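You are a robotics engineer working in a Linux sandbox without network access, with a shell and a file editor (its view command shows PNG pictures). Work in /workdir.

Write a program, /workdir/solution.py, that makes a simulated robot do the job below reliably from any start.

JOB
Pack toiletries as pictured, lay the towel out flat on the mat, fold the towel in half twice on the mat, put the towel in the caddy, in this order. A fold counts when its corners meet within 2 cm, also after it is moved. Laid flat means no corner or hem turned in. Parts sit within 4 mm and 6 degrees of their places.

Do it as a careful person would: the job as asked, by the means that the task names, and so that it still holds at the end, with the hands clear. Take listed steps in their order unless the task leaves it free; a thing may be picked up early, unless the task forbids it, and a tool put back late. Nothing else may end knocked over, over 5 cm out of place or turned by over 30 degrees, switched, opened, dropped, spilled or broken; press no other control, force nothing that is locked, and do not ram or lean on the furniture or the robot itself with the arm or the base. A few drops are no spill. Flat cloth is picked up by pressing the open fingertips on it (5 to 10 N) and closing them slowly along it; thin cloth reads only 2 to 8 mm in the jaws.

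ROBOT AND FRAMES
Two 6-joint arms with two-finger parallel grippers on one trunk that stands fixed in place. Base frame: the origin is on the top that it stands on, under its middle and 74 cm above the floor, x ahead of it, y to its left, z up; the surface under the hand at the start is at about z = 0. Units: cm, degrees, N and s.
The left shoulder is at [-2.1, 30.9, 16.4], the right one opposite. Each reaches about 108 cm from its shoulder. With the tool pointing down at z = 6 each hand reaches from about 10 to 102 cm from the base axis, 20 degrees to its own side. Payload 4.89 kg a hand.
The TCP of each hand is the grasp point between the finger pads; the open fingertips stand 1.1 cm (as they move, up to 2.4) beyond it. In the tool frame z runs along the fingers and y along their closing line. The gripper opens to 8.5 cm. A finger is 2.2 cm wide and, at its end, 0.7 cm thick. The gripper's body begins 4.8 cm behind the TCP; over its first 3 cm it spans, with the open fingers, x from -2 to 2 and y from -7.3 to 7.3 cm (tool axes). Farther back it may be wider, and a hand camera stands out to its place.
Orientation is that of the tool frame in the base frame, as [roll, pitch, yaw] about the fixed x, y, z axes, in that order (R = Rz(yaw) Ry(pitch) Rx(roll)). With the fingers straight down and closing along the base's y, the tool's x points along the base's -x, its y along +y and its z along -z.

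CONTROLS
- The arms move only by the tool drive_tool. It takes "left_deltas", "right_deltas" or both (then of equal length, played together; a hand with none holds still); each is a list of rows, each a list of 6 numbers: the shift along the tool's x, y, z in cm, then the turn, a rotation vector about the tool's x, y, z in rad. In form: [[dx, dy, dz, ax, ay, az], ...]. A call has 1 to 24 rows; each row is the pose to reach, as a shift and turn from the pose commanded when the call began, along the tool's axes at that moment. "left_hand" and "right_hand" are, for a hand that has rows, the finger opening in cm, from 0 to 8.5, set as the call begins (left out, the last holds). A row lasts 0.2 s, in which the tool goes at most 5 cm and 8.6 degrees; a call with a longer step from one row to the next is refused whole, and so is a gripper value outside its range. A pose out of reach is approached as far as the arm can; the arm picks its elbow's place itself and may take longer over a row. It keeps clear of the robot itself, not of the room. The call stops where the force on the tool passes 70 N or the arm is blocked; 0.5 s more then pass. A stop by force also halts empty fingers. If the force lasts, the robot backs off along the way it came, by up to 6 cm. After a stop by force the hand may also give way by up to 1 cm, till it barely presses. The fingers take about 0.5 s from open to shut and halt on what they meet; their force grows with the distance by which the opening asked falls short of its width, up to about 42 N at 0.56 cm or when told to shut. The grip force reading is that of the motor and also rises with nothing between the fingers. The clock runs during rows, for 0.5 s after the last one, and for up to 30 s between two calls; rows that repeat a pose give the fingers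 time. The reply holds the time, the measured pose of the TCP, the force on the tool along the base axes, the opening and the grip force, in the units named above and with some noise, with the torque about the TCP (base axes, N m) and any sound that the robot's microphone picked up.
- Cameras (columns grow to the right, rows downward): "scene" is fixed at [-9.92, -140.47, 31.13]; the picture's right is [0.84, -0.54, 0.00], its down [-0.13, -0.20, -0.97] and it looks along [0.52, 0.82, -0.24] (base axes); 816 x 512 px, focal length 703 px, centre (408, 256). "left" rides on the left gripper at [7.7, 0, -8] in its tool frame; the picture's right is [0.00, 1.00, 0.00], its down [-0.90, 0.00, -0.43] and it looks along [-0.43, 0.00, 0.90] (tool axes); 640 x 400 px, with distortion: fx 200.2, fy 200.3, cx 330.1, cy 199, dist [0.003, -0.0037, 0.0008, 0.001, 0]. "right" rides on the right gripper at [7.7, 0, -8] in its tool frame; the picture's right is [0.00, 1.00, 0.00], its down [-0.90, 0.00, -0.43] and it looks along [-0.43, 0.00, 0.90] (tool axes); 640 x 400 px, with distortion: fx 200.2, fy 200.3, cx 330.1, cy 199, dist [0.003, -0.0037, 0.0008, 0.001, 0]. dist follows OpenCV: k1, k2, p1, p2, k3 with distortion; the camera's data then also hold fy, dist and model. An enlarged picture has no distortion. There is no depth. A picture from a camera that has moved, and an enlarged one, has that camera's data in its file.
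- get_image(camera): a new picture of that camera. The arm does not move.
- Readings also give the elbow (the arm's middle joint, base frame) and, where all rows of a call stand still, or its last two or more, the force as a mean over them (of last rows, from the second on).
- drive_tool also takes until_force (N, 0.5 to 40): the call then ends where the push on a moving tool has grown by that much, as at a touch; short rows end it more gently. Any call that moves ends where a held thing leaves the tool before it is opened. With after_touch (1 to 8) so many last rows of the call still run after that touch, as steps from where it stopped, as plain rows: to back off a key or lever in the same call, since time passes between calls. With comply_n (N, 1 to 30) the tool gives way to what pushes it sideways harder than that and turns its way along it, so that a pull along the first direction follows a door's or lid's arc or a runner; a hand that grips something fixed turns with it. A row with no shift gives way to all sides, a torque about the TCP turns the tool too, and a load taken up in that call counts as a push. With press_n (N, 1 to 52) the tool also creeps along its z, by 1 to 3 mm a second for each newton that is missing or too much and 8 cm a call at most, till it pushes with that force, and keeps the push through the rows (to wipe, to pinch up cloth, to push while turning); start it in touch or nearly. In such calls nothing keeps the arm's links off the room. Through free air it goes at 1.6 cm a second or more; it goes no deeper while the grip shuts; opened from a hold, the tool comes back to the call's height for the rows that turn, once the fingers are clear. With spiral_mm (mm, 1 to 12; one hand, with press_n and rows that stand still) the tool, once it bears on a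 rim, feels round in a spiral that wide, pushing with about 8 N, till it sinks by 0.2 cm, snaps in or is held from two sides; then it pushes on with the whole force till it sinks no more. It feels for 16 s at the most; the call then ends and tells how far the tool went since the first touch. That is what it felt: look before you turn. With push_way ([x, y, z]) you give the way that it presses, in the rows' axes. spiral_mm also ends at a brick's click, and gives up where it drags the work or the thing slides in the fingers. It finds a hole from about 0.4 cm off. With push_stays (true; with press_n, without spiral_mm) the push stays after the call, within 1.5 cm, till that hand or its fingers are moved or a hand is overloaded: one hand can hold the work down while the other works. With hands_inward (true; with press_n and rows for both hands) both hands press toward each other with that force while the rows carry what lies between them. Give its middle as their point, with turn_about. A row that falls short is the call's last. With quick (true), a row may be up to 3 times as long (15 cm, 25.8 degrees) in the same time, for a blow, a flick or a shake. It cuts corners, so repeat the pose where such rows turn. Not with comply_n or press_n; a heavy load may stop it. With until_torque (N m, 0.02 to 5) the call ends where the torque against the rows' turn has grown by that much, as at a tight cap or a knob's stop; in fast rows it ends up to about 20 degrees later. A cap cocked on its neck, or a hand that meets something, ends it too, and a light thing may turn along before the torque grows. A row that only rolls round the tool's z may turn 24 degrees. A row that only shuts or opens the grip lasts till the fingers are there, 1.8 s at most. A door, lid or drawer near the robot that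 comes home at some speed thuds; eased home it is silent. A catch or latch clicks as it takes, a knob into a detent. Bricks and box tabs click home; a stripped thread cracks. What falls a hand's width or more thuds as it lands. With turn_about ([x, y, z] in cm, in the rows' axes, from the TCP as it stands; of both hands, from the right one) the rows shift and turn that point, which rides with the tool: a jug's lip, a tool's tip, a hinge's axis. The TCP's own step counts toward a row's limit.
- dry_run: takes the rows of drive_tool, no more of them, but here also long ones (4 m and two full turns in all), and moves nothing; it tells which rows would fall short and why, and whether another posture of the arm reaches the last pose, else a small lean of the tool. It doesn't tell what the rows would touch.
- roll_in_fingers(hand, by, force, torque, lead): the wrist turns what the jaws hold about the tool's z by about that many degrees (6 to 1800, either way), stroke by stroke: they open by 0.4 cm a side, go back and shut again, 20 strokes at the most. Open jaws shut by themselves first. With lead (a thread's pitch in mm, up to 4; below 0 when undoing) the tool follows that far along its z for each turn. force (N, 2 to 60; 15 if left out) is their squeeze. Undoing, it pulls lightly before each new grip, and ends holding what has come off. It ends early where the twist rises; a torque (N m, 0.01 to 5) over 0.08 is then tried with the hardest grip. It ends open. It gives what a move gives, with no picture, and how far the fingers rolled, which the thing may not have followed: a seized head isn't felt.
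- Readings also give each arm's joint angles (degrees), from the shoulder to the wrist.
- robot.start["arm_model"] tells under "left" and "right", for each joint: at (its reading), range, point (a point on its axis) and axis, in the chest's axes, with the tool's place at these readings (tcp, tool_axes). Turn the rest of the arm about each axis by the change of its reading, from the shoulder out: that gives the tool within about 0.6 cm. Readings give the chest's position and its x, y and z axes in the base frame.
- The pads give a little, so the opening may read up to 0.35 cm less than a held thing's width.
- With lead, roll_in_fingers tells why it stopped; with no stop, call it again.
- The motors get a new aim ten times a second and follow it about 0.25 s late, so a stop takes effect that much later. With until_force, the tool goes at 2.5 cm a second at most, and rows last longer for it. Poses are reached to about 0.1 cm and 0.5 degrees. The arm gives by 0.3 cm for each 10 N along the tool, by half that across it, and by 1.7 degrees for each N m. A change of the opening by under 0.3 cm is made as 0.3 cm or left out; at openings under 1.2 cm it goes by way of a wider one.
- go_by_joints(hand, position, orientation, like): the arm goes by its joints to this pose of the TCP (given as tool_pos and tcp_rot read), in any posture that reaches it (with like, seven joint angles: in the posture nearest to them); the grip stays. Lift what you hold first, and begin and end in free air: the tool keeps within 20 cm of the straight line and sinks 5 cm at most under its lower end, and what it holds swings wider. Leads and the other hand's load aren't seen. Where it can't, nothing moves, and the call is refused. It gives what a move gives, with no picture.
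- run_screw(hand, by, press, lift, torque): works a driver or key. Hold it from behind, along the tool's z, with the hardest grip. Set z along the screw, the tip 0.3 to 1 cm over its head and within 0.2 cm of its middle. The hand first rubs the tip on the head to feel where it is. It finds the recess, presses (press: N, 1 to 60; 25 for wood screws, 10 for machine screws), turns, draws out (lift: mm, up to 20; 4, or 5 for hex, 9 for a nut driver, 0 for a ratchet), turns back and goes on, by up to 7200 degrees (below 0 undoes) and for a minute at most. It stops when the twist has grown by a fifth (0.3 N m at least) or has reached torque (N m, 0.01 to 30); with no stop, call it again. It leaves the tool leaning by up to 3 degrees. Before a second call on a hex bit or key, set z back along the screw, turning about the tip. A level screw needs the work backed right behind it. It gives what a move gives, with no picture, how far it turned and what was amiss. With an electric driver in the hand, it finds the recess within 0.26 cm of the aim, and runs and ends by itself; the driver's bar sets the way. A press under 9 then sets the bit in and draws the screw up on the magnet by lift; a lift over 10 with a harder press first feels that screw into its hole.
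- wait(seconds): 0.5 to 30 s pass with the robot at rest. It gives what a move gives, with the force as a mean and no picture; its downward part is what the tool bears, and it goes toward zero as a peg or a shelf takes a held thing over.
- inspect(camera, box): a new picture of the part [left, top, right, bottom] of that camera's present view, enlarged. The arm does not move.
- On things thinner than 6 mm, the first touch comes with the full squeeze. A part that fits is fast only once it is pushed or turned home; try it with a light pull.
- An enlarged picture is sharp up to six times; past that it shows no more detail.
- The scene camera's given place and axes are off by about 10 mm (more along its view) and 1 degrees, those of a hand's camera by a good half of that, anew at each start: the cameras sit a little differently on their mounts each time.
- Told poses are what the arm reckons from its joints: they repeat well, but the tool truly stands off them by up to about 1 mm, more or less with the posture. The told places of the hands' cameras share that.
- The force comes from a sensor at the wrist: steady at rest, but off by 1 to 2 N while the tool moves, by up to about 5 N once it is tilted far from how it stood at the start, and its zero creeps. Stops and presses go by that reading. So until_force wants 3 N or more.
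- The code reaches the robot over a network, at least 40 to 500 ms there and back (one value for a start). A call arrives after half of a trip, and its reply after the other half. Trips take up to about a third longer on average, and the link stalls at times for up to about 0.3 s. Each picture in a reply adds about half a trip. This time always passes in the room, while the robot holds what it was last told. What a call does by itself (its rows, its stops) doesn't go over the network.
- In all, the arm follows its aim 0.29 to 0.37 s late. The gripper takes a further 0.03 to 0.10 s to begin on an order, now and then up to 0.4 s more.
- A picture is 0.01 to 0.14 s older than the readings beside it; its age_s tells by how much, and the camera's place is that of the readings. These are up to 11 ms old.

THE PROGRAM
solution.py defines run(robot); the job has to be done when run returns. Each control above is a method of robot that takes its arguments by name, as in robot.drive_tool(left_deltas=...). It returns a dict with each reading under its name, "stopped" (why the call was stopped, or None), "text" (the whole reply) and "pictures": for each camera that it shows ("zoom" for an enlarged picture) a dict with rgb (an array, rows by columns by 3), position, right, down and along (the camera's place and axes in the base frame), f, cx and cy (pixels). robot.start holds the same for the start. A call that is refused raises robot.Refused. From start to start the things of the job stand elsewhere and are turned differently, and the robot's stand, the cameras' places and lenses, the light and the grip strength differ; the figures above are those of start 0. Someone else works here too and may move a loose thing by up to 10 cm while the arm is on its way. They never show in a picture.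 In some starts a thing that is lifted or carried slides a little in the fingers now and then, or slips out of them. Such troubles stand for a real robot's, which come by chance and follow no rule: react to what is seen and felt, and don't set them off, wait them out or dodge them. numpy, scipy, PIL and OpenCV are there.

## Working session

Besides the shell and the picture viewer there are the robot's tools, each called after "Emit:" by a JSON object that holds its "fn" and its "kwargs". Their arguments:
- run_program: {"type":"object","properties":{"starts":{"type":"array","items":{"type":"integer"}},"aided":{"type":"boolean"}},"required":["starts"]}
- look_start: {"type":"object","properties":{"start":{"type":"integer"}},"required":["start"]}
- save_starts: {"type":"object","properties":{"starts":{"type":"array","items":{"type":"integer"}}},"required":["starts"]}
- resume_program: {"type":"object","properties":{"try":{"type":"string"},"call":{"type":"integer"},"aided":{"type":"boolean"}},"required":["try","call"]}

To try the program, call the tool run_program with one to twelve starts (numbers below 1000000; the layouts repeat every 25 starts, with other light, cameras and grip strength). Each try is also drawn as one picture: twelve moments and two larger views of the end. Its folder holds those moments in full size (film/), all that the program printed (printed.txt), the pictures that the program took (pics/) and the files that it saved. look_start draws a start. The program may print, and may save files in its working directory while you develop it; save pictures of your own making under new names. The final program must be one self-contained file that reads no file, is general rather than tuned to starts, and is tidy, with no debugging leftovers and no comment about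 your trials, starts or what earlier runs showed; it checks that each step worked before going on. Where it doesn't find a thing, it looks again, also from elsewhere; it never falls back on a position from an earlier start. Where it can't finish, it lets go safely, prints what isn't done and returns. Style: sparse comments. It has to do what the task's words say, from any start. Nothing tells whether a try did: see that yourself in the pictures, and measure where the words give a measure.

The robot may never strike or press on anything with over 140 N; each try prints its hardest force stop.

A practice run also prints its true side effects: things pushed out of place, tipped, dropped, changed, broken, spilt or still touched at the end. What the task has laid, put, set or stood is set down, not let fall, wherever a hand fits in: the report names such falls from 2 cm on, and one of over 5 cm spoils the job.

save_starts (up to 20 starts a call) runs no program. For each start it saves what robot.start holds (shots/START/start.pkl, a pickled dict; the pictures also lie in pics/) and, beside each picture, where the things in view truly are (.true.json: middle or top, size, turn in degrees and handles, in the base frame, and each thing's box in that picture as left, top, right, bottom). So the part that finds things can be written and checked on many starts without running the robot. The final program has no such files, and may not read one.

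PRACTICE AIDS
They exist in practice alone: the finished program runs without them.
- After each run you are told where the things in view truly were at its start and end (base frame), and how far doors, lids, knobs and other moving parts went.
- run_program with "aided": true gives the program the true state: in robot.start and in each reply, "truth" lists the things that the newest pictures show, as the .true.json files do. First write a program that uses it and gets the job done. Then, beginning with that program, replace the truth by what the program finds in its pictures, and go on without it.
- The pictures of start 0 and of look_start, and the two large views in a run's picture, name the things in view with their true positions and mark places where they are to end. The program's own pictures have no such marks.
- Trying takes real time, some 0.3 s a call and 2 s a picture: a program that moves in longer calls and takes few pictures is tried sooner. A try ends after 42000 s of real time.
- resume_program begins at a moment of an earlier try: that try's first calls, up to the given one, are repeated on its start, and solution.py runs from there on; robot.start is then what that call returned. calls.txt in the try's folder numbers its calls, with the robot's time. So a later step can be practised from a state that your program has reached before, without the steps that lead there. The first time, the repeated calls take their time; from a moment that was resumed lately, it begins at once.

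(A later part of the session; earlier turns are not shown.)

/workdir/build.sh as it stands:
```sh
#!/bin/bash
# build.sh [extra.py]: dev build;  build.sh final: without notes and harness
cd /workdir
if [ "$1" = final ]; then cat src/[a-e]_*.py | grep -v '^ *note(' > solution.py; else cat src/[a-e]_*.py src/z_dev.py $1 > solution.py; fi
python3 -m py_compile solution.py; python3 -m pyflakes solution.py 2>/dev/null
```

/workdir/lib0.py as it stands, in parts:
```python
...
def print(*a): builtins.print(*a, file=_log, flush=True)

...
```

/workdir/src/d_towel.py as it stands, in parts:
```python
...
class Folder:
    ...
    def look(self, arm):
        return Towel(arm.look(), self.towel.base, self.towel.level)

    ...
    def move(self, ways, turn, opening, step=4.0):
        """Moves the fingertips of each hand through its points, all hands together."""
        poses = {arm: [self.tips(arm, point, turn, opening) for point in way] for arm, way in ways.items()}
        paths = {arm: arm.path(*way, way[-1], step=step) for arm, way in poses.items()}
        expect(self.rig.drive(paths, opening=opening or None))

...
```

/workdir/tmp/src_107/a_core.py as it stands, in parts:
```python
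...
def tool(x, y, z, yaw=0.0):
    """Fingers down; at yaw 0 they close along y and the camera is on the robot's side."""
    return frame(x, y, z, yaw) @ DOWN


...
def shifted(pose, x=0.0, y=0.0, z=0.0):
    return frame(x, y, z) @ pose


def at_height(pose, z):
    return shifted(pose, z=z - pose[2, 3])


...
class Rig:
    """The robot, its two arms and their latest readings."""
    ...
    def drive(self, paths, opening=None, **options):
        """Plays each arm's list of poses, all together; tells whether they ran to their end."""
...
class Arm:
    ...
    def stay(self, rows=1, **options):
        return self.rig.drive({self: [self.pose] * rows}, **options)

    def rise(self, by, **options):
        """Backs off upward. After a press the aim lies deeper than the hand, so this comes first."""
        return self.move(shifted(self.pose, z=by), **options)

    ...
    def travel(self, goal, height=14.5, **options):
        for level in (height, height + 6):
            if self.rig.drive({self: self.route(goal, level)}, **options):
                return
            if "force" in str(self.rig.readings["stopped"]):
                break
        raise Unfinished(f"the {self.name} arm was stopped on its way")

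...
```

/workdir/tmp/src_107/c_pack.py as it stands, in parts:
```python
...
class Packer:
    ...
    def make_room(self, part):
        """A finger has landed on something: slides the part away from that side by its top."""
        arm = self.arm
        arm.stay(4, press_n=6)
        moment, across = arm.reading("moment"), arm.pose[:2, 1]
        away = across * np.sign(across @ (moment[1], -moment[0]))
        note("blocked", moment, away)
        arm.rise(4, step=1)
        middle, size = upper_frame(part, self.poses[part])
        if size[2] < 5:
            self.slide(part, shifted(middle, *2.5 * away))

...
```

```bash
cd /workdir && python3 s2.py 113; cat lg.sh; grep -v "^w\|      = [a-su-z]\|= travel" runs/113_start411/log.txt | sed -n '20,125p' | cut -c1-170
```

```text
300: f f p0.43 p0.43 @58 once (-0.2 -1.4)(-0.3 -0.5) p0.89 @77 twice (-0.3 0.5)(-0.3 -0.6)(0.5 -1.2) =1.9 t3.9
302: f f p0.49 p0.53 @57 once (-0.3 -1.9)(-0.4 -0.7) p1.22 @76 twice (-0.1 0.1)(-0.4 -0.8)(0.3 -0.9) =1.1 t3.6
310: f STOP@32 STOP@32 f p0.44 p0.48 @59 once (-0.7 -1.3)(-0.3 -0.6) p1.21 @78 twice (0.0 0.4)(-0.3 -0.7)(0.3 -0.9) =1.3 t3.3
311: f f p0.41 p0.44 @58 once (-0.3 -1.0)(0.0 -0.5) p0.96 @81 twice (0.3 -0.2)(-0.2 -0.5)(0.3 -1.3) =1.3 t3.4
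317: f f p0.4 p0.4 @59 once (-0.2 -1.4)(0.3 -0.7) p0.88 @80 twice (-0.2 0.1)(0.3 -0.6)(0.0 -0.8) =0.9 t3.2
318: f f p0.4 p0.44 @56 once (0.1 -1.3)(0.2 -0.5) p1.01 @75 twice (-0.4 0.5)(0.3 -0.4)(0.8 -1.0) =1.9 t4.0
321: f f p0.41 p0.41 @59 once (-0.6 -1.1)(-0.3 -0.5) p1.04 @78 twice (-0.3 0.8)(-0.3 -0.6)(0.1 -0.6) =1.5 t3.5
322: f f p0.51 p0.48 @58 once (-0.1 -1.2)(0.0 -0.6) p0.93 @77 twice (0.6 0.8)(0.0 -0.6)(1.3 -0.9) =1.8 t3.9
405: f f p0.39 p0.44 @55 once (-0.5 -1.3)(-0.7 -0.6) p0.99 @74 twice (0.3 0.1)(-0.6 -0.6)(0.6 -0.7) =1.2 t3.2
406: f f p0.39 p0.44 @59 once (-0.8 -1.4)(0.0 -0.9) p1.17 @78 twice (0.1 0.0)(0.1 -0.9)(0.4 -1.2) =1.3 t3.5
410: f STOP@32 STOP@32 f p0.48 p0.64 @59 once (-0.7 -1.2)(-0.3 -0.6) p1.28 @78 twice (0.8 0.0)(-0.3 -0.7)(0.7 -0.9) =1.3 t3.7
411: f f p0.45 p0.64 @56 once (4.8 -2.1)(-0.2 -0.4) @64 once (4.5 -1.8)(-0.2 -0.5) @72 once (4.7 -1.5)(-0.1 -0.5) @82 once (5.1 -2.6)(-0.2 -0.4) @90 once (4.7 -2.7)(-0.1 -0.6) @100 once (-3.1 -3.2)(-0.1 -0.5) @110 once (-3.3 -1.9)(-0.2 -0.5) @118 once (-3.2 -2.3)(-0.1 -0.6) @126 once (-3.5 -2.0)(0.0 -0.6) @136 once (-3.7 -1.4)(-0.1 -0.5) @144 once (-3.9 -2.2)(-0.1 -0.6) @154 once (-3.8 -1.8)(-0.2 -0.6) # material UNFINISHED the towel would not lie as it should
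#!/bin/bash
# lg.sh RUN FROM TO : compact log between call numbers
awk -v a=$2 -v b=$3 '/^[0-9]+ /{n=$1} /^w[0-9]+/{n=substr($1,2,3)+0} n>=a&&n<=b' runs/$1/log.txt | sed -E "s/\[.head pan[^]]*\].\]//; s/'(right|left)_hand'/h/; s/'until_force'/uf/; s/'press_n'/pn/; s/stopped in row//; s/ +/ /g; s/, /,/g; s/-?180\.0,-?0\.[01],//; s/-?179\.[89],-?0\.[01],//" | cut -c1-${4:-200}
  # mat [38.65 17.15  0.   -0.13]
14 park r t=34.0 p=[40.0, -45.04, 28.1] r=[179.8, 0.0, 180.0] F=[0.1, 0.6, -0.1] o=8.51 g=0.0   
15 find_mat l t=39.5 p=[42.0, 37.13, 15.95] r=[-179.9, 0.1, 90.1] F=[-0.1, 0.4, -0.1] o=8.51 g=0.1   
17 find_mat l t=44.2 p=[40.96, 21.17, 26.0] r=[-179.9, 0.0, 179.8] F=[0.0, 1.1, -0.3] o=8.51 g=0.1   
19 find_mat l t=48.1 p=[42.04, 19.17, 22.0] r=[179.8, 0.1, -110.0] F=[-0.3, 0.8, 0.1] o=8.51 g=0.0   
  # left calibrated 0.72 [38.54 16.98  0.    0.23] [0.21 0.69 0.14] [-0.21  0.31  0.46]
21 park r t=50.4 p=[39.99, -45.01, 28.01] r=[-179.5, 0.1, 180.0] F=[-0.1, 0.0, 0.1] o=8.51 g=0.0   
22 overview l t=53.9 p=[41.61, 21.17, 27.93] r=[179.8, 0.0, -179.7] F=[0.2, 0.4, -1.0] o=8.51 g=0.0 {'left_hand': 8.5}  
  # sides [27.01 27.77] [43.85 43.86] [ 0.61 13.31  0.   -6.78]
  # STAGE flat
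24 approach l t=59.0 p=[40.2, 37.33, 8.39] r=[179.9, 0.3, 82.9] F=[0.0, 0.9, 0.4] o=7.52 g=0.0 {'left_hand': 7.5}  
25 approach r t=64.2 p=[36.92, 11.2, 8.56] r=[179.9, 0.3, -97.2] F=[0.1, 0.1, -0.1] o=7.52 g=0.0 {'right_hand': 7.5}  
26 touch l t=65.7 p=[40.16, 37.42, 3.05] r=[-179.8, -0.2, 83.3] F=[-0.1, 1.0, 0.6] o=7.52 g=0.0 {'left_hand': 7.5, 'right_hand': 7.5}  
26 touch r t=65.7 p=[36.97, 11.08, 3.11] r=[179.7, -0.1, -96.6] F=[-0.2, -0.1, 0.3] o=7.52 g=0.0 {'left_hand': 7.5, 'right_hand': 7.5}  
27 touch l t=67.6 p=[40.21, 37.45, 2.0] r=[-179.9, -0.2, 83.3] F=[-0.3, 0.0, 1.9] o=7.55 g=1.0 {'until_force': 3.5} STOP row 5 (left hand): touch 
28 touch r t=69.5 p=[37.03, 11.13, 2.04] r=[179.7, -0.1, -96.6] F=[0.2, -0.7, 1.6] o=7.55 g=0.7 {'until_force': 3.5} STOP row 6 (right hand): touch 
29 draw l t=73.0 p=[41.74, 24.63, 1.92] r=[-179.9, -0.4, 89.9] F=[0.0, 0.7, 5.6] o=7.6 g=2.1 {'press_n': 5}  
29 draw r t=73.0 p=[41.68, -1.77, 1.98] r=[179.9, 0.2, -89.7] F=[-0.5, 4.1, 4.5] o=7.55 g=0.9 {'press_n': 5}  
      = towel [[27.6, 40.2, 0.5], [27.8, -3.8, 0.4], [54.9, -3.4, 0.4], [54.4, 39.9, 0.4]] 0.7 1.0
30 lift l t=74.5 p=[41.78, 24.7, 6.73] r=[-179.8, -0.4, 90.1] F=[0.1, 0.6, -0.9] o=7.52 g=0.1   
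30 lift r t=74.5 p=[41.64, -1.85, 6.8] r=[179.8, 0.0, -89.8] F=[-0.1, -0.1, -0.7] o=7.52 g=0.1   
      = towel [[27.6, 40.2, 0.5], [27.8, -3.8, 0.4], [54.9, -3.5, 0.4], [54.5, 39.7, 0.4]] 0.7 1.0
31 park r t=79.4 p=[40.02, -44.96, 27.96] r=[-179.8, -0.2, 180.0] F=[0.2, 0.4, -0.1] o=7.52 g=0.0   
32 overview l t=84.0 p=[41.58, 21.25, 27.99] r=[-179.7, -0.2, -179.9] F=[0.5, 0.6, -0.5] o=8.51 g=0.1 {'left_hand': 8.5}  
  # sides [26.88 27.25] [44.24 43.39] [2.64 0.9  0.   0.76]
  # STAGE flat
  # jog 0.00
34 approach l t=89.4 p=[48.73, 32.69, 7.03] r=[179.9, -0.2, 90.7] F=[-0.2, 0.0, 0.1] o=4.83 g=0.0 {'left_hand': 4.8}  
35 approach r t=94.5 p=[49.16, 3.33, 7.16] r=[-179.7, 0.2, -89.3] F=[-0.1, 0.2, -0.3] o=4.8 g=0.0 {'right_hand': 4.8}  
  # closely [13.41 21.51] [-0.02 -0.02]
  # closely [ 13.34 -21.61] [-0.29  0.24]
38 touch l t=97.1 p=[51.73, 37.25, 3.66] r=[179.9, -0.1, 90.7] F=[0.3, 1.0, 0.7] o=4.83 g=0.0 {'left_hand': 4.8, 'right_hand': 4.8}  
38 touch r t=97.1 p=[52.08, -1.05, 3.67] r=[-180.0, -0.2, -89.2] F=[0.1, -0.2, 0.4] o=4.8 g=0.1 {'left_hand': 4.8, 'right_hand': 4.8}  
39 touch l t=98.9 p=[51.76, 37.26, 2.69] r=[179.9, -0.1, 90.7] F=[-0.1, 0.3, 1.6] o=4.83 g=0.3 {'until_force': 3.5} STOP row 5 (left hand): touch 
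40 touch r t=100.7 p=[52.11, -1.02, 2.69] r=[-180.0, -0.2, -89.2] F=[0.1, -0.5, 2.8] o=4.83 g=0.2 {'until_force': 3.5} STOP row 5 (right hand): touch 
41 pinch l t=106.8 p=[51.77, 37.27, 2.9] r=[179.7, -0.1, 90.7] F=[-2.1, 0.3, 7.6] o=0.45 g=23.0 {'press_n': 7, 'left_hand': 0.0, 'right_hand': 0.0}  
41 pinch r t=106.8 p=[52.09, -0.99, 2.93] r=[180.0, -0.4, -89.3] F=[-1.7, -1.0, 7.7] o=0.64 g=8.8 {'press_n': 7, 'left_hand': 0.0, 'right_hand': 0.0}  
      = towel [[29.4, 40.5, 0.5], [29.5, -3.5, 0.4], [53.6, -3.6, 0.4], [53.3, 39.7, 0.4]] 2.0 0.96
42 lift l t=108.8 p=[51.76, 37.24, 3.25] r=[179.7, -0.1, 90.7] F=[0.1, 0.0, -1.0] o=0.45 g=22.6   
42 lift r t=108.8 p=[52.07, -0.99, 3.31] r=[-179.7, 0.0, -89.2] F=[0.2, -0.3, -0.3] o=0.48 g=22.9   
      = towel [[29.4, 40.5, 0.5], [29.7, -3.5, 0.4], [53.5, -3.6, 0.3], [53.4, 39.7, 0.4]] 2.2 0.96
43 bring_over l t=113.9 p=[35.73, 37.28, 5.56] r=[-179.7, 0.1, 90.6] F=[0.2, -3.3, 0.2] o=0.45 g=23.1   
43 bring_over r t=113.9 p=[36.88, -2.24, 5.56] r=[179.6, 0.0, -89.2] F=[0.1, 3.6, 0.0] o=0.48 g=22.9   
      = towel [[29.4, 40.5, 0.5], [29.6, -3.5, 0.4], [38.1, -4.6, 1.6], [37.0, 39.3, 1.7]] 4.6 0.51
  # WIDTH l [ 6.42 -3.11] 13.53
  # WIDTH r [7.41 0.99] 13.41
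46 bring_over l t=118.7 p=[35.58, 37.66, 5.53] r=[179.9, -0.2, 90.7] F=[0.3, -1.7, 0.2] o=0.45 g=22.6   
46 bring_over r t=118.7 p=[36.98, -1.67, 5.53] r=[-179.9, -0.2, -89.7] F=[0.2, 1.7, 0.4] o=0.48 g=22.7   
      = towel [[29.3, 40.5, 0.5], [29.6, -3.5, 0.4], [38.1, -4.0, 1.6], [36.9, 39.7, 1.7]] 4.6 0.51
  # WIDTH l [ 6.38 -2.91] 13.30
  # WIDTH r [7.35 1.73] 13.46
49 bring_over l t=121.1 p=[35.74, 37.56, 5.49] r=[179.9, -0.2, 90.7] F=[0.3, -1.0, 0.3] o=0.45 g=23.0   
49 bring_over r t=121.1 p=[36.84, -1.6, 5.4] r=[-179.9, -0.2, -89.2] F=[-0.1, 1.5, 0.0] o=0.48 g=23.1   
50 let_go l t=122.6 p=[35.73, 37.56, 5.48] r=[179.9, -0.2, 90.7] F=[0.0, 0.2, 0.1] o=4.83 g=0.0 {'left_hand': 4.8, 'right_hand': 4.8}  
50 let_go r t=122.6 p=[36.84, -1.61, 5.4] r=[-179.9, -0.2, -89.2] F=[0.2, 0.0, 0.0] o=4.77 g=0.0 {'left_hand': 4.8, 'right_hand': 4.8}  
      = towel [[29.3, 40.5, 0.5], [29.6, -3.5, 0.4], [38.5, -3.7, 1.7], [37.1, 39.2, 1.9]] 4.2 0.51
51 lift l t=124.1 p=[35.73, 37.57, 9.42] r=[180.0, 0.2, 90.7] F=[0.0, 0.0, -0.7] o=4.83 g=0.1   
51 lift r t=124.1 p=[36.8, -1.7, 9.5] r=[-179.9, -0.2, -89.2] F=[0.1, -0.1, -0.6] o=4.77 g=0.0   
52 rake l t=127.8 p=[40.52, 32.85, 8.27] r=[179.8, 0.0, -179.6] F=[-0.3, 0.8, 0.3] o=8.03 g=0.2 {'left_hand': 8.0, 'right_hand': 8.0}  
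52 rake r t=127.8 p=[40.85, 3.24, 8.23] r=[179.9, 0.0, -179.2] F=[0.2, -0.2, 0.3] o=8.08 g=0.0 {'left_hand': 8.0, 'right_hand': 8.0}  
53 rake l t=133.5 p=[29.8, 32.69, 6.46] r=[179.4, -1.2, -179.0] F=[0.2, 1.0, -0.8] o=8.03 g=0.1 {'left_hand': 8.0, 'right_hand': 8.0}  
53 rake r t=133.5 p=[29.92, 3.16, 6.46] r=[179.9, 0.0, -179.7] F=[0.3, -0.3, -0.4] o=8.08 g=0.0 {'left_hand': 8.0, 'right_hand': 8.0}  
      = towel [[29.1, 40.5, 0.5], [29.6, -3.5, 0.5], [29.4, -3.9, 1.4], [33.9, 38.4, 3.6]] 3.9 0.51
54 rake l t=134.8 p=[29.81, 32.71, 7.28] r=[179.4, -1.2, -179.0] F=[-0.1, 0.4, -0.3] o=8.03 g=0.1   
54 rake r t=134.8 p=[29.92, 3.15, 7.28] r=[179.9, 0.0, -179.7] F=[0.3, -0.1, -0.3] o=8.08 g=0.1   
55 park r t=139.7 p=[40.1, -44.97, 27.94] r=[179.9, 0.0, -179.7] F=[0.4, 0.2, -0.8] o=8.08 g=0.0   
56 overview l t=142.8 p=[41.61, 21.13, 27.93] r=[-180.0, -0.2, 179.9] F=[-0.4, 0.6, -0.3] o=8.51 g=0.0 {'left_hand': 8.5}  
  # sides [12.14 13.93] [44.69 44.94] [-2.76  0.77  0.    1.56]
  # STAGE once
  # jog 4.44
58 approach l t=146.2 p=[40.86, 32.88, 8.26] r=[179.9, 0.0, -178.6] F=[-0.2, 0.8, 0.4] o=8.03 g=0.1 {'left_hand': 8.0}  
59 approach r t=150.8 p=[40.77, 2.32, 8.2] r=[-180.0, -0.1, -178.7] F=[0.3, -0.2, 0.5] o=8.08 g=0.0 {'right_hand': 8.0}  
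60 rake l t=152.1 p=[40.72, 32.87, 8.24] r=[179.9, 0.1, -178.6] F=[0.2, 0.7, 0.1] o=8.03 g=0.1 {'left_hand': 8.0, 'right_hand': 8.0}  
60 rake r t=152.1 p=[40.69, 2.38, 8.22] r=[-180.0, -0.1, -178.7] F=[0.2, -0.4, 0.4] o=8.08 g=0.0 {'left_hand': 8.0, 'right_hand': 8.0}  
61 rake l t=157.8 p=[29.99, 32.56, 6.49] r=[179.8, -0.8, -178.6] F=[-0.3, 0.2, -0.4] o=8.03 g=0.1 {'left_hand': 8.0, 'right_hand': 8.0}  
61 rake r t=157.8 p=[29.81, 2.09, 6.44] r=[179.9, -0.1, -178.7] F=[0.4, 0.2, 0.0] o=8.08 g=0.0 {'left_hand': 8.0, 'right_hand': 8.0}  
      = towel [[26.1, 39.8, 0.5], [30.2, -3.6, 0.5], [30.0, -4.1, 1.4], [30.6, 38.0, 3.6]] 3.9 0.51
62 rake l t=159.1 p=[29.97, 32.54, 7.32] r=[179.8, -0.8, -178.6] F=[0.5, 0.3, -0.8] o=8.03 g=0.0   
62 rake r t=159.1 p=[29.81, 2.08, 7.26] r=[-180.0, -0.1, -178.7] F=[0.1, -0.2, 0.0] o=8.08 g=0.0   
63 park r t=164.0 p=[40.07, -44.94, 28.08] r=[-179.8, 0.1, -179.6] F=[0.0, 1.0, 0.1] o=8.08 g=0.0   
64 overview l t=167.1 p=[41.72, 21.19, 27.96] r=[-180.0, 0.0, 179.9] F=[-0.3, 0.6, 0.1] o=8.51 g=0.0 {'left_hand': 8.5}  
  # sides [11.73 13.87] [44.2  44.55] [-4.12  0.75  0.    6.43]
  # STAGE once
  # jog 4.27
66 approach l t=170.2 p=[38.57, 30.11, 8.27] r=[-179.9, 0.0, -173.5] F=[0.3, 0.2, 0.0] o=8.03 g=0.0 {'left_hand': 8.0}  
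67 approach r t=175.0 p=[40.39, 6.32, 8.43] r=[179.8, 0.2, -173.6] F=[0.2, 0.1, 0.4] o=8.08 g=0.1 {'right_hand': 8.0}  
68 rake l t=176.3 p=[38.73, 30.12, 8.29] r=[-179.9, 0.0, -174.1] F=[-0.5, -0.1, -0.1] o=8.03 g=0.0 {'left_hand': 8.0, 'right_hand': 8.0}  
68 rake r t=176.3 p=[40.3, 6.14, 8.25] r=[-179.9, -0.1, -174.1] F=[0.4, 0.2, 0.2] o=8.08 g=0.1 {'left_hand': 8.0, 'right_hand': 8.0}  
69 rake l t=182.0 p=[27.93, 28.93, 6.42] r=[179.0, -1.4, -173.5] F=[-0.1, 0.2, -0.3] o=8.03 g=0.0 {'left_hand': 8.0, 'right_hand': 8.0}  
69 rake r t=182.0 p=[29.41, 4.97, 6.52] r=[-179.9, -0.1, -173.6] F=[0.2, 0.1, -0.7] o=8.08 g=0.1 {'left_hand': 8.0, 'right_hand': 8.0}  
      = towel [[23.6, 39.1, 0.5], [30.7, -3.9, 0.5], [30.6, -4.4, 1.4], [28.3, 37.6, 3.6]] 3.8 0.51
70 rake l t=183.3 p=[27.92, 28.93, 7.22] r=[179.0, -1.4, -173.5] F=[0.3, 0.1, -0.2] o=8.03 g=0.1   
70 rake r t=183.3 p=[29.39, 4.95, 7.26] r=[-179.9, -0.1, -173.6] F=[0.1, 0.0, -0.5] o=8.08 g=0.1   
71 park r t=188.4 p=[40.08, -45.04, 27.84] r=[179.8, 0.2, -179.8] F=[0.2, 0.2, 0.1] o=8.08 g=0.0   
72 overview l t=191.5 p=[41.62, 21.18, 28.03] r=[179.9, 0.1, -179.8] F=[-0.1, -0.2, -0.5] o=8.51 g=0.0 {'left_hand': 8.5}  
  # sides [11.88 13.97] [44.16 44.04] [-5.08  0.68  0.   10.51]
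  # STAGE once
74 approach l t=196.2 p=[31.24, 30.6, 8.34] r=[-180.0, 0.4, 100.2] F=[0.1, 0.8, 0.7] o=7.52 g=0.1 {'left_hand': 7.5}  
75 approach r t=201.2 p=[36.06, 4.56, 8.43] r=[179.9, 0.2, -79.7] F=[0.0, 0.1, 0.4] o=7.55 g=0.0 {'right_hand': 7.5}  
76 touch l t=202.7 p=[31.23, 30.69, 3.64] r=[-179.9, -0.3, 100.3] F=[0.0, -0.7, 1.1] o=7.52 g=0.7 {'left_hand': 7.5, 'right_hand': 7.5}  
76 touch r t=202.7 p=[36.05, 4.51, 3.62] r=[-179.8, -0.3, -79.7] F=[0.4, -0.3, 0.3] o=7.55 g=0.1 {'left_hand': 7.5, 'right_hand': 7.5}  
      = towel [[23.6, 39.1, 0.5], [30.7, -3.9, 0.5], [30.6, -4.4, 1.4], [28.0, 37.4, 3.7]] 3.7 0.51
77 touch l t=204.5 p=[31.35, 30.65, 2.73] r=[-179.9, -0.3, 100.3] F=[0.5, -0.3, 2.4] o=7.55 g=0.9 {'until_force': 3.5} STOP row 5 (left hand): touch 
      = towel [[23.6, 39.3, 0.5], [30.7, -3.9, 0.5], [30.6, -4.4, 1.4], [27.9, 37.0, 4.0]] 4.0 0.51
78 touch r t=206.4 p=[36.03, 4.5, 2.45] r=[-179.7, -0.2, -79.7] F=[0.7, 0.7, 2.4] o=7.44 g=1.4 {'until_force': 3.5} STOP row 6 (right hand): touch 
      = towel [[23.6, 39.3, 0.5], [30.8, -3.9, 0.5], [30.7, -4.4, 1.6], [28.0, 37.0, 4.0]] 4.0 0.51
```

```bash
cd /workdir && ls runs/113_start411/*.pkl | tr '\n' ' '; cat crop.py | head -30; grep -n "STOP" runs/113_start310/log.txt | grep -v touch | cut -c1-300
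```

```text
runs/113_start411/w004_find_caddy_r.pkl runs/113_start411/w006_find_caddy_r.pkl runs/113_start411/w009_find_caddy_r.pkl runs/113_start411/w011_find_caddy_r.pkl runs/113_start411/w013_find_mat_r.pkl runs/113_start411/w016_find_mat_l.pkl runs/113_start411/w018_find_mat_l.pkl runs/113_start411/w020_find_mat_l.pkl runs/113_start411/w023_overview_l.pkl runs/113_start411/w033_overview_l.pkl runs/113_start411/w036_look_closely_l.pkl runs/113_start411/w037_look_closely_r.pkl runs/113_start411/w044_aim_l.pkl runs/113_start411/w045_aim_r.pkl runs/113_start411/w047_aim_l.pkl runs/113_start411/w048_aim_r.pkl runs/113_start411/w057_overview_l.pkl runs/113_start411/w065_overview_l.pkl runs/113_start411/w073_overview_l.pkl runs/113_start411/w083_overview_l.pkl runs/113_start411/w091_overview_l.pkl runs/113_start411/w099_overview_l.pkl runs/113_start411/w101_overview_l.pkl runs/113_start411/w111_overview_l.pkl runs/113_start411/w119_overview_l.pkl runs/113_start411/w127_overview_l.pkl runs/113_start411/w137_overview_l.pkl runs/113_start411/w145_overview_l.pkl runs/113_start411/w155_overview_l.pkl # crop.py cols name... : top-down rectified crops of saved views (RUN_startN/wNNN) around the mat -> tmp/m.jpg
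import sys
exec(open('/workdir/tmp/off.py').read())
rig=Rig(Fake); ims=[]; names=[]
for a in sys.argv[2:]:
    r,s,n=a.split(':')
    for f in sorted(glob.glob(f'/workdir/runs/{r}_start{s}/w{n}*.pkl')+glob.glob(f'/workdir/runs/{r}_start{s}_*/w{n}*.pkl')):
        v=load(f,rig.left if f.endswith('l.pkl') else rig.right); c=np.array(v.T['towel']['centre'])
        g=np.stack(np.meshgrid(np.arange(17,-17,-.1),np.arange(27,-27,-.1),[0],indexing='ij'),-1)[:,:,0]+c
        im=np.dstack([v.sample(v.rgb[...,k],g) for k in (2,1,0)]).astype(np.uint8).copy()
        ims.append(im); names.append(f.split('start')[1][:-4])
cv2.imwrite('/workdir/tmp/m.jpg',mont(ims,int(sys.argv[1]),min(540,1600//int(sys.argv[1])),names)); print(len(ims))
61:32 lift l t=82.8 p=[41.53, -25.14, 6.64] r=[179.8, -0.1, 90.1] F=[-0.1, 0.3, -0.1] o=7.52 g=0.1  STOP row 3 (right hand): the held thing left the tool; the commanded pose is now the measured one 
62:32 lift r t=82.8 p=[41.66, -51.6, 6.54] r=[176.1, -0.7, -89.4] F=[-0.7, 0.6, -0.7] o=7.52 g=0.1  STOP row 3 (right hand): the held thing left the tool; the commanded pose is now the measured one 
```

```bash
cd /workdir && python3 crop.py 3 113:411:057 113:411:065 113:411:083 113:411:101 113:411:119 113:411:155; cat > tmp/pat.py <<'E'
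def dev_run(robot):
    rig = Rig(robot)
    arm = rig.left
    def state(tag):
        v = arm.look(); c = np.array(SPY.all['towel']['own_corners']); print(tag, c.tolist(), SPY.all['towel']['top_z']); return c, v
    c, v = state('first')
    x, y, z = c[3]
    for k, p in enumerate((tool(x + 1, y + 2, 8, -90), tool(x - 3, y - 2, 8, 0), tool(x + 5, y - 2, 8, -150))):
        arm.travel(p, 10, opening=8.5)
        cv2.imwrite(f'a{k}.jpg', arm.look((x, y - 2, 2)).rgb[..., ::-1].astype(np.uint8))
E
./build.sh tmp/pat.py
```

```text
6
```

View /workdir/tmp/m.jpg

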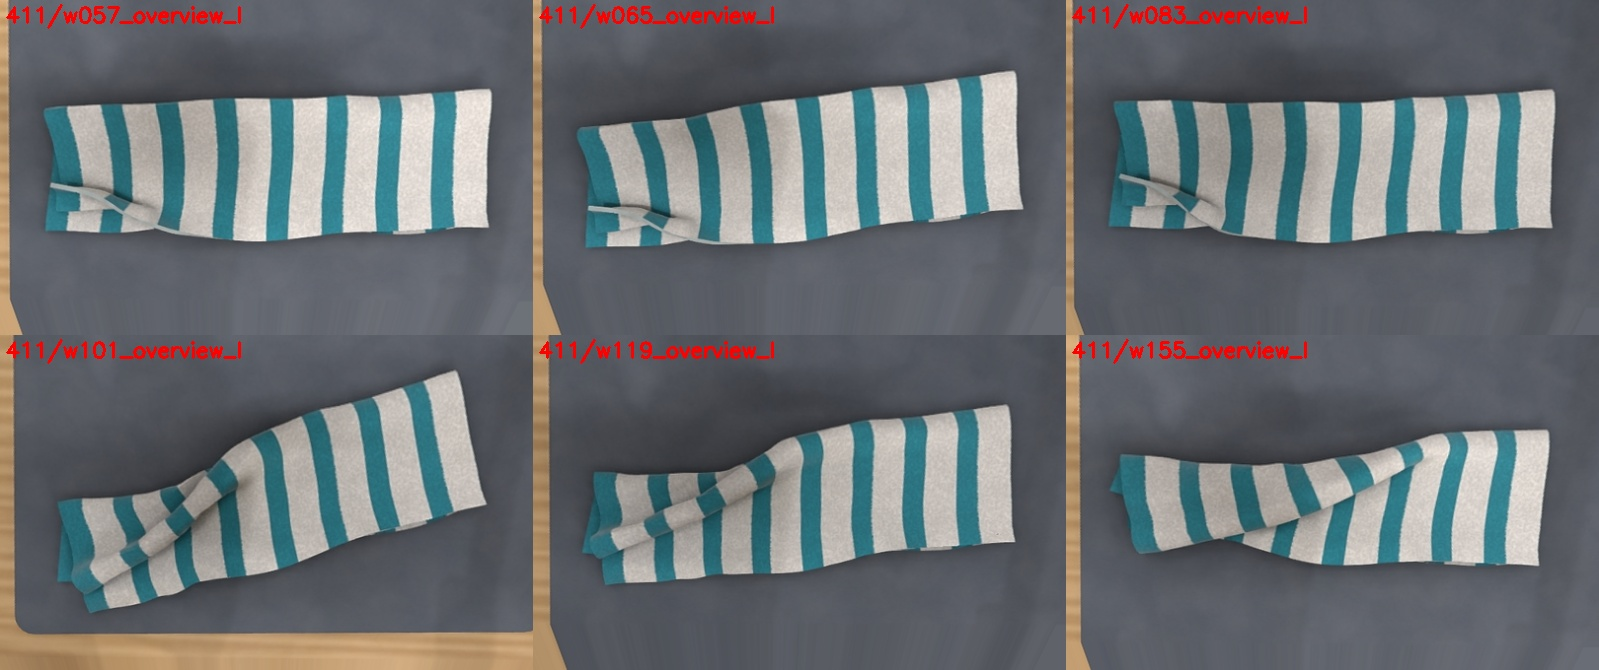

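Emit:
{"fn": "resume_program", "kwargs": {"try": "113_start411", "call": 54, "aided": true}}

```text
start 411: the program ran to its end; ended at 150 s after 7 calls; force stops 0; side effects: none; picture: runs/114_start411/film.png
truly, at the start (base frame, cm): caddy middle [36.2, -41.9, 1.6], turned -91.0 degrees; soap dish middle [31.5, -18.5, 1.3], turned -90.0 degrees; pink soap middle [40.0, -18.5, 1.6], turned -85.0 degrees; travel shampoo middle [46.0, -26.6, 5.1], turned 0.0 degrees; soap dish lid middle [48.3, -18.5, 1.5], turned -90.0 degrees; shampoo cap middle [35.0, -26.6, 1.3], turned 90.0 degrees; towel middle [39.2, 30.2, 0.4], its own corners [[28.7, 53.8, 0.6], [22.9, 10.6, 0.4], [50.3, 7.0, 0.4], [54.8, 50.3, 0.9]], 100% lying open; mat top [38.5, 17.0, 0.2], turned -90.0 degrees; caddy top [31.5, -41.9, 0.4], turned -91.0 degrees; caddy leaflet middle [64.6, -32.0, 13.3], turned -90.0 degrees; white toiletry tray middle [40.0, -21.0, 0.6], turned -90.0 degrees
truly, at the end (base frame, cm): caddy middle [36.2, -41.9, 1.6], turned -91.0 degrees; soap dish middle [31.5, -18.5, 1.3], turned -90.0 degrees; pink soap middle [40.0, -18.5, 1.6], turned -85.0 degrees; travel shampoo middle [46.0, -26.6, 5.1], turned 0.0 degrees; soap dish lid middle [48.3, -18.5, 1.5], turned -90.0 degrees; shampoo cap middle [35.0, -26.6, 1.3], turned 90.0 degrees; towel middle [35.5, 17.9, 0.9], its own corners [[29.1, 40.5, 0.5], [29.6, -3.5, 0.5], [29.4, -3.9, 1.4], [33.9, 38.4, 3.6]], 51% lying open; mat top [38.5, 17.0, 0.2], turned -90.0 degrees; mosquito trap middle [47.0, 54.8, 6.8], turned -90.0 degrees; white toiletry tray middle [40.0, -21.0, 0.6], turned -90.0 degrees; green lead middle [32.0, 63.8, 0.2]; yellow lead middle [22.5, 60.3, 0.2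]; emergency lantern middle [47.3, 66.4, 7.5], turned -90.0 degrees
first [[29.1, 40.5, 0.5], [29.6, -3.5, 0.5], [29.4, -3.9, 1.4], [33.9, 38.4, 3.6]] 3.9
```

```bash
cd /workdir && python3 -c "
import cv2,numpy as np
a=[cv2.resize(cv2.imread(f'runs/114_start411/a{k}.jpg'),(1100,687))[120:520,270:830] for k in range(3)]
cv2.imwrite('tmp/m.jpg',np.hstack(a))"
```

```text
(no output)
```

View /workdir/tmp/m.jpg

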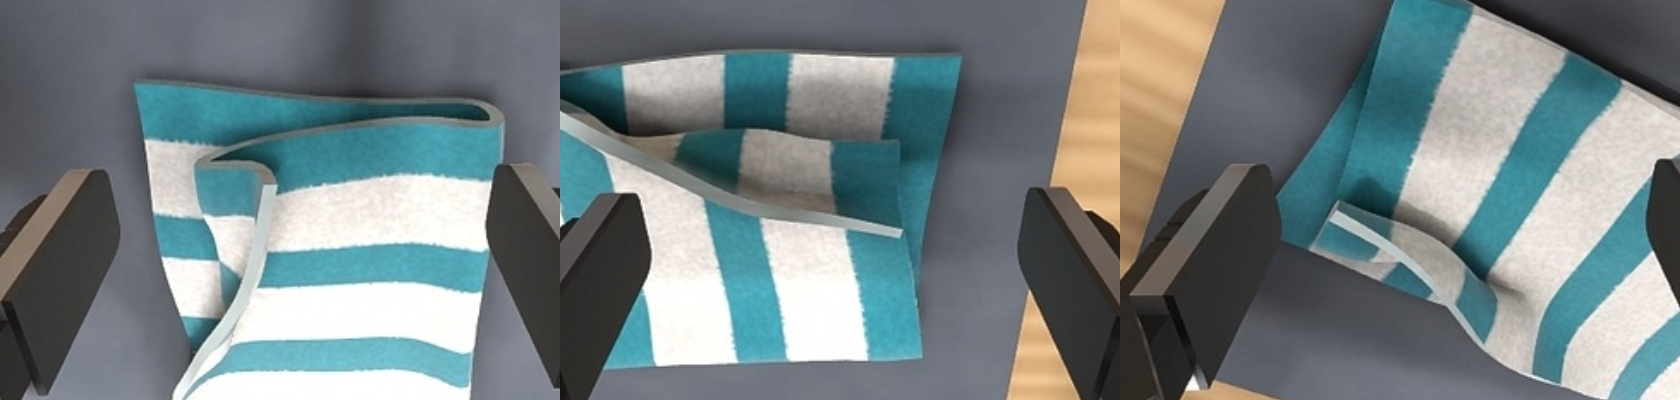

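```bash
cd /workdir && cat > tmp/pat.py <<'E'
def dev_run(robot):
    rig = Rig(robot)
    arm = rig.left
    def state(tag):
        v = arm.look(); c = np.array(SPY.all['towel']['own_corners']); print(tag, c.tolist(), SPY.all['towel']['top_z']); return c, v
    c, v = state('first')
    x, y, z = c[0]
    def pic(k):
        arm.travel(tool(x + 6, y, 9, -90), 10, opening=8.5); state(f'after {k}')
        cv2.imwrite(f'a{k}.jpg', arm.look((x + 5, y - 4, 2)).rgb[..., ::-1].astype(np.uint8))
    for k, dx in enumerate((7.5, 5.5, 4.5)):
        top = tool(x + 9, y - 3.5, 6 + 2.4, -90)
        arm.travel(top, 9, opening=0)
        arm.move(at_height(top, 2.4 + 2.0), tool(x + dx, y - 3.5, 2.4 + 1.7, -90), step=1)
        arm.move(shifted(arm.pose, z=-3), step=0.4, until_force=3.5)
        for o in (0, 2, 4, 6, 7.5, 8.5):
            arm.stay(4, opening=o, press_n=7)
        state('open')
        arm.rise(5, step=1)
        pic(k)
E
./build.sh tmp/pat.py; cat > tmp/a3.py <<'E'
import cv2,numpy as np,glob,sys
a=[cv2.resize(cv2.imread(f),(1100,687))[120:520,270:830] for f in sorted(glob.glob(f'runs/{sys.argv[1]}_start*/a?.jpg'))]
cv2.imwrite('tmp/m.jpg',cv2.resize(np.hstack(a),None,fx=.75,fy=.75))
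E
```

```text
(no output)
```

Emit:
{"fn": "resume_program", "kwargs": {"try": "113_start411", "call": 54, "aided": true}}

```text
start 411: the program ran to its end; ended at 208 s after 43 calls; force stops 0; side effects: none; picture: runs/115_start411/film.png
truly, at the start (base frame, cm): caddy middle [36.2, -41.9, 1.6], turned -91.0 degrees; soap dish middle [31.5, -18.5, 1.3], turned -90.0 degrees; pink soap middle [40.0, -18.5, 1.6], turned -85.0 degrees; travel shampoo middle [46.0, -26.6, 5.1], turned 0.0 degrees; soap dish lid middle [48.3, -18.5, 1.5], turned -90.0 degrees; shampoo cap middle [35.0, -26.6, 1.3], turned 90.0 degrees; towel middle [39.2, 30.2, 0.4], its own corners [[28.7, 53.8, 0.6], [22.9, 10.6, 0.4], [50.3, 7.0, 0.4], [54.8, 50.3, 0.9]], 100% lying open; mat top [38.5, 17.0, 0.2], turned -90.0 degrees; caddy top [31.5, -41.9, 0.4], turned -91.0 degrees; caddy leaflet middle [64.6, -32.0, 13.3], turned -90.0 degrees; white toiletry tray middle [40.0, -21.0, 0.6], turned -90.0 degrees
truly, at the end (base frame, cm): caddy middle [36.2, -41.9, 1.6], turned -91.0 degrees; soap dish middle [31.5, -18.5, 1.3], turned -90.0 degrees; pink soap middle [40.0, -18.5, 1.6], turned -85.0 degrees; travel shampoo middle [46.0, -26.6, 5.1], turned 0.0 degrees; soap dish lid middle [48.3, -18.5, 1.5], turned -90.0 degrees; shampoo cap middle [35.0, -26.6, 1.3], turned 90.0 degrees; towel middle [35.7, 17.9, 0.8], its own corners [[30.3, 40.7, 0.5], [29.6, -3.4, 0.5], [29.3, -3.8, 1.4], [28.9, 39.0, 0.9]], 52% lying open; mat top [38.5, 17.0, 0.2], turned -90.0 degrees; mosquito trap middle [47.0, 54.8, 6.8], turned -90.0 degrees; yellow lead middle [22.5, 60.3, 0.2]; green lead middle [32.0, 63.8, 0.2]; white toiletry tray middle [40.0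, -21.0, 0.6], turned -90.0 degrees; emergency lantern middle [47.3, 66.4, 7.5], turned -90.0 degrees
first [[29.1, 40.5, 0.5], [29.6, -3.5, 0.5], [29.4, -3.9, 1.4], [33.9, 38.4, 3.6]] 3.9
open [[30.1, 40.7, 0.5], [29.6, -3.4, 0.5], [29.4, -3.9, 1.4], [28.7, 38.7, 0.6]] 2.1
after 0 [[30.0, 40.7, 0.5], [29.6, -3.4, 0.5], [29.4, -3.9, 1.4], [28.6, 38.8, 0.5]] 2.1
open [[29.8, 40.7, 0.4], [29.6, -3.4, 0.5], [29.4, -3.9, 1.4], [28.2, 38.7, 0.9]] 2.0
after 1 [[29.8, 40.7, 0.5], [29.6, -3.4, 0.5], [29.4, -3.9, 1.4], [28.3, 38.8, 0.8]] 2.0
open [[30.2, 40.7, 0.5], [29.6, -3.4, 0.5], [29.3, -3.8, 1.4], [29.0, 38.9, 0.5]] 2.0
after 2 [[30.3, 40.7, 0.5], [29.6, -3.4, 0.5], [29.3, -3.8, 1.4], [28.9, 39.0, 0.9]] 2.0
```

```bash
cd /workdir && python3 tmp/a3.py 115
```

```text
(no output)
```

View /workdir/tmp/m.jpg

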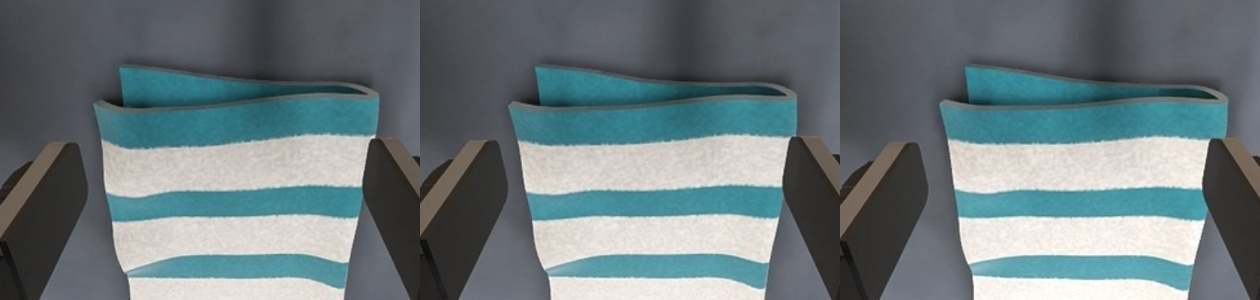

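```bash
cd /workdir && python3 - <<'E'
s=open('tmp/pat.py').read()
s=s.replace("enumerate((7.5, 5.5, 4.5))","enumerate((7.5,))")
s=s.replace("""        for o in (0, 2, 4, 6, 7.5, 8.5):
            arm.stay(4, opening=o, press_n=7)
""","""        arm.stay(4, press_n=6)
        for o in range(1, 7):
            rig.drive({arm: [shifted(arm.pose, x=-0.6)] * 3}, opening=1.2 * o, press_n=6)
            state(o)
""")
open('tmp/pat.py','w').write(s)
E
./build.sh tmp/pat.py
```

```text
(no output)
```

Emit:
{"fn": "resume_program", "kwargs": {"try": "113_start411", "call": 54, "aided": true}}

```text
start 411: the program ran to its end; ended at 162 s after 22 calls; force stops 0; side effects: none; picture: runs/116_start411/film.png
truly, at the start (base frame, cm): caddy middle [36.2, -41.9, 1.6], turned -91.0 degrees; soap dish middle [31.5, -18.5, 1.3], turned -90.0 degrees; pink soap middle [40.0, -18.5, 1.6], turned -85.0 degrees; travel shampoo middle [46.0, -26.6, 5.1], turned 0.0 degrees; soap dish lid middle [48.3, -18.5, 1.5], turned -90.0 degrees; shampoo cap middle [35.0, -26.6, 1.3], turned 90.0 degrees; towel middle [39.2, 30.2, 0.4], its own corners [[28.7, 53.8, 0.6], [22.9, 10.6, 0.4], [50.3, 7.0, 0.4], [54.8, 50.3, 0.9]], 100% lying open; mat top [38.5, 17.0, 0.2], turned -90.0 degrees; caddy top [31.5, -41.9, 0.4], turned -91.0 degrees; caddy leaflet middle [64.6, -32.0, 13.3], turned -90.0 degrees; white toiletry tray middle [40.0, -21.0, 0.6], turned -90.0 degrees
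truly, at the end (base frame, cm): caddy middle [36.2, -41.9, 1.6], turned -91.0 degrees; soap dish middle [31.5, -18.5, 1.3], turned -90.0 degrees; pink soap middle [40.0, -18.5, 1.6], turned -85.0 degrees; travel shampoo middle [46.0, -26.6, 5.1], turned 0.0 degrees; soap dish lid middle [48.3, -18.5, 1.5], turned -90.0 degrees; shampoo cap middle [35.0, -26.6, 1.3], turned 90.0 degrees; towel middle [34.8, 18.2, 0.8], its own corners [[27.7, 40.8, 0.5], [29.6, -3.1, 0.5], [29.4, -3.7, 1.4], [26.4, 38.5, 0.6]], 52% lying open; mat top [38.5, 17.0, 0.2], turned -90.0 degrees; mosquito trap middle [47.0, 54.8, 6.8], turned -90.0 degrees; yellow lead middle [22.5, 60.3, 0.2]; green lead middle [32.0, 63.8, 0.2]; white toiletry tray middle [40.0, -21.0, 0.6], turned -90.0 degrees; emergency lantern middle [47.3, 66.4, 7.5], turned -90.0 degrees
first [[29.1, 40.5, 0.5], [29.6, -3.5, 0.5], [29.4, -3.9, 1.4], [33.9, 38.4, 3.6]] 3.9
1 [[28.7, 40.3, 0.5], [29.6, -3.5, 0.5], [29.4, -3.9, 1.4], [33.6, 38.4, 3.4]] 3.9
2 [[28.4, 40.2, 0.5], [29.6, -3.5, 0.5], [29.4, -3.9, 1.4], [32.8, 38.5, 3.5]] 3.8
3 [[28.3, 40.3, 0.5], [29.6, -3.5, 0.5], [29.4, -3.9, 1.4], [31.7, 38.3, 3.1]] 3.5
4 [[28.1, 40.3, 0.5], [29.6, -3.5, 0.5], [29.4, -3.9, 1.4], [29.5, 38.0, 1.5]] 2.5
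5 [[28.3, 40.9, 0.5], [29.6, -3.1, 0.5], [29.4, -3.7, 1.4], [28.0, 38.0, 1.0]] 2.1
6 [[27.7, 40.9, 0.5], [29.6, -3.1, 0.5], [29.4, -3.7, 1.4], [25.9, 38.3, 0.9]] 2.1
open [[27.7, 40.9, 0.5], [29.6, -3.1, 0.5], [29.4, -3.7, 1.4], [25.9, 38.3, 0.9]] 2.1
after 0 [[27.7, 40.8, 0.5], [29.6, -3.1, 0.5], [29.4, -3.7, 1.4], [26.4, 38.5, 0.6]] 2.1
```

```bash
cd /workdir && cat > tmp/z3.py <<'E'
import sys,glob,re,ast,numpy as np
n=0;n2=0
for d in sorted(glob.glob(f'runs/*_start*')):
    if int(d[5:8])<60: continue
    try: L=open(d+'/log.txt').read().split('\n')
    except: continue
    c=None; seen=set(); rakes=0
    for l in L:
        m=re.match(r'\s+= towel (\[\[.*\]\])',l)
        if m: c=np.array(ast.literal_eval(m.group(1)))
        m=re.match(r'(\d+) ',l)
        if m: k=m.group(1)
        if c is None: continue
        if 'STAGE once' in l and 1 not in seen:
            seen.add(1); n+=1
            a,b=c[3]-c[0],c[2]-c[1]
            if max(abs(a[0]),abs(b[0]))>2: print(d[5:],k,'once',a.round(1),b.round(1))
        if 'STAGE twice' in l and 2 not in seen:
            seen.add(2); n2+=1
            if max(np.linalg.norm((a-b)[:2]) for a in c for b in c)>3: print(d[5:],k,'twice',(c-c[1]).round(1).tolist())
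print(n,n2)
E
python3 tmp/z3.py
```

```text
074_start4 87 twice [[2.2, -1.9, 1.8], [0.0, 0.0, 0.0], [1.4, -1.7, 0.4], [2.2, -2.6, 0.9]]
077_start33 194 twice [[-0.1, 2.6, 2.0], [0.0, 0.0, 0.0], [0.0, -0.7, 0.8], [1.3, -0.7, 1.5]]
094_start42 181 twice [[12.1, 16.4, 3.1], [0.0, 0.0, 0.0], [0.0, -0.3, 0.7], [1.4, -2.8, 2.1]]
113_start411 56 once [ 4.8 -2.1  3.1] [-0.2 -0.4  0.9]
125 125
```

```bash
cd /workdir && for d in runs/0[6-9]*_start* runs/1*_start*; do [ -f $d/log.txt ] && awk -v d=$d '/STAGE/{s=$3} /# jog/{ if ($3>2) o=o" "s":"$3} END{if(o) print d,o}' $d/log.txt; done | cut -c1-200; grep -h "STAGE twice" runs/0[89]*/log.txt runs/1*/log.txt | awk '$4>2' | wc -l
```

```text
runs/113_start411  once:4.44 once:4.27 once:4.46 once:6.34 once:3.19 once:9.51 once:8.62 once:9.38
0
```

```bash
cd /workdir && cat > tmp/pat.py <<'E'
def dev_run(robot):
    rig = Rig(robot)
    arm = rig.left
    def state(tag):
        v = arm.look(); c = np.array(SPY.all['towel']['own_corners']); print(tag, (c[3]-c[0]).round(1), c[0], SPY.all['towel']['top_z']); return c, v
    c, v = state('first')
    x, y, z = c[0]
    def pic(k):
        arm.travel(tool(x + 6, y, 9, -90), 10, opening=8.5); state(f'after {k}')
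        cv2.imwrite(f'a{k}.jpg', arm.look((x + 5, y - 4, 2)).rgb[..., ::-1].astype(np.uint8))
    top = tool(x + 9, y - 4.5, 6 + 2.4, -125)
    arm.travel(top, 9, opening=0)
    arm.move(at_height(top, 2.4 + 2.2), tool(x + 6, y - 4.5, 2.4 + 1.9, -125), step=1)
    arm.move(shifted(arm.pose, z=-3), step=0.4, until_force=3.5)
    for o in (0, 2, 4, 5, 6, 7):
        arm.stay(4, opening=o, press_n=7)
        state(o)
    arm.rise(5, step=1)
    pic(0)
E
./build.sh tmp/pat.py
```

```text
(no output)
```

Emit:
{"fn": "resume_program", "kwargs": {"try": "113_start411", "call": 54, "aided": true}}

```text
start 411: the program ran to its end; ended at 164 s after 20 calls; force stops 0; side effects: none; picture: runs/117_start411/film.png
truly, at the start (base frame, cm): caddy middle [36.2, -41.9, 1.6], turned -91.0 degrees; soap dish middle [31.5, -18.5, 1.3], turned -90.0 degrees; pink soap middle [40.0, -18.5, 1.6], turned -85.0 degrees; travel shampoo middle [46.0, -26.6, 5.1], turned 0.0 degrees; soap dish lid middle [48.3, -18.5, 1.5], turned -90.0 degrees; shampoo cap middle [35.0, -26.6, 1.3], turned 90.0 degrees; towel middle [39.2, 30.2, 0.4], its own corners [[28.7, 53.8, 0.6], [22.9, 10.6, 0.4], [50.3, 7.0, 0.4], [54.8, 50.3, 0.9]], 100% lying open; mat top [38.5, 17.0, 0.2], turned -90.0 degrees; caddy top [31.5, -41.9, 0.4], turned -91.0 degrees; caddy leaflet middle [64.6, -32.0, 13.3], turned -90.0 degrees; white toiletry tray middle [40.0, -21.0, 0.6], turned -90.0 degrees
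truly, at the end (base frame, cm): caddy middle [36.2, -41.9, 1.6], turned -91.0 degrees; soap dish middle [31.5, -18.5, 1.3], turned -90.0 degrees; pink soap middle [40.0, -18.5, 1.6], turned -85.0 degrees; travel shampoo middle [46.0, -26.6, 5.1], turned 0.0 degrees; soap dish lid middle [48.3, -18.5, 1.5], turned -90.0 degrees; shampoo cap middle [35.0, -26.6, 1.3], turned 90.0 degrees; towel middle [35.4, 17.9, 0.8], its own corners [[29.0, 40.6, 0.5], [29.6, -3.4, 0.5], [29.4, -3.9, 1.4], [28.1, 38.8, 0.7]], 53% lying open; mat top [38.5, 17.0, 0.2], turned -90.0 degrees; mosquito trap middle [47.0, 54.8, 6.8], turned -90.0 degrees; green lead middle [32.0, 63.8, 0.2]; yellow lead middle [22.5, 60.3, 0.2]; white toiletry tray middle [40.0, -21.0, 0.6], turned -90.0 degrees; emergency lantern middle [47.3, 66.4, 7.5], turned -90.0 degrees
first [ 4.8 -2.1  3.1] [29.1 40.5  0.5] 3.9
0 [ 4.7 -2.2  2.5] [29.2 40.5  0.5] 3.4
2 [ 4.1 -1.9  2.7] [29.  40.5  0.5] 3.7
4 [-0.5 -2.   2.2] [28.9 40.5  0.5] 2.9
5 [-0.4 -2.   2.1] [28.9 40.5  0.5] 2.9
6 [-0.6 -2.1  1.9] [28.9 40.6  0.5] 2.6
7 [-1.  -2.2  1.1] [28.9 40.7  0.5] 2.2
after 0 [-0.9 -1.8  0.2] [29.  40.6  0.5] 2.1
```

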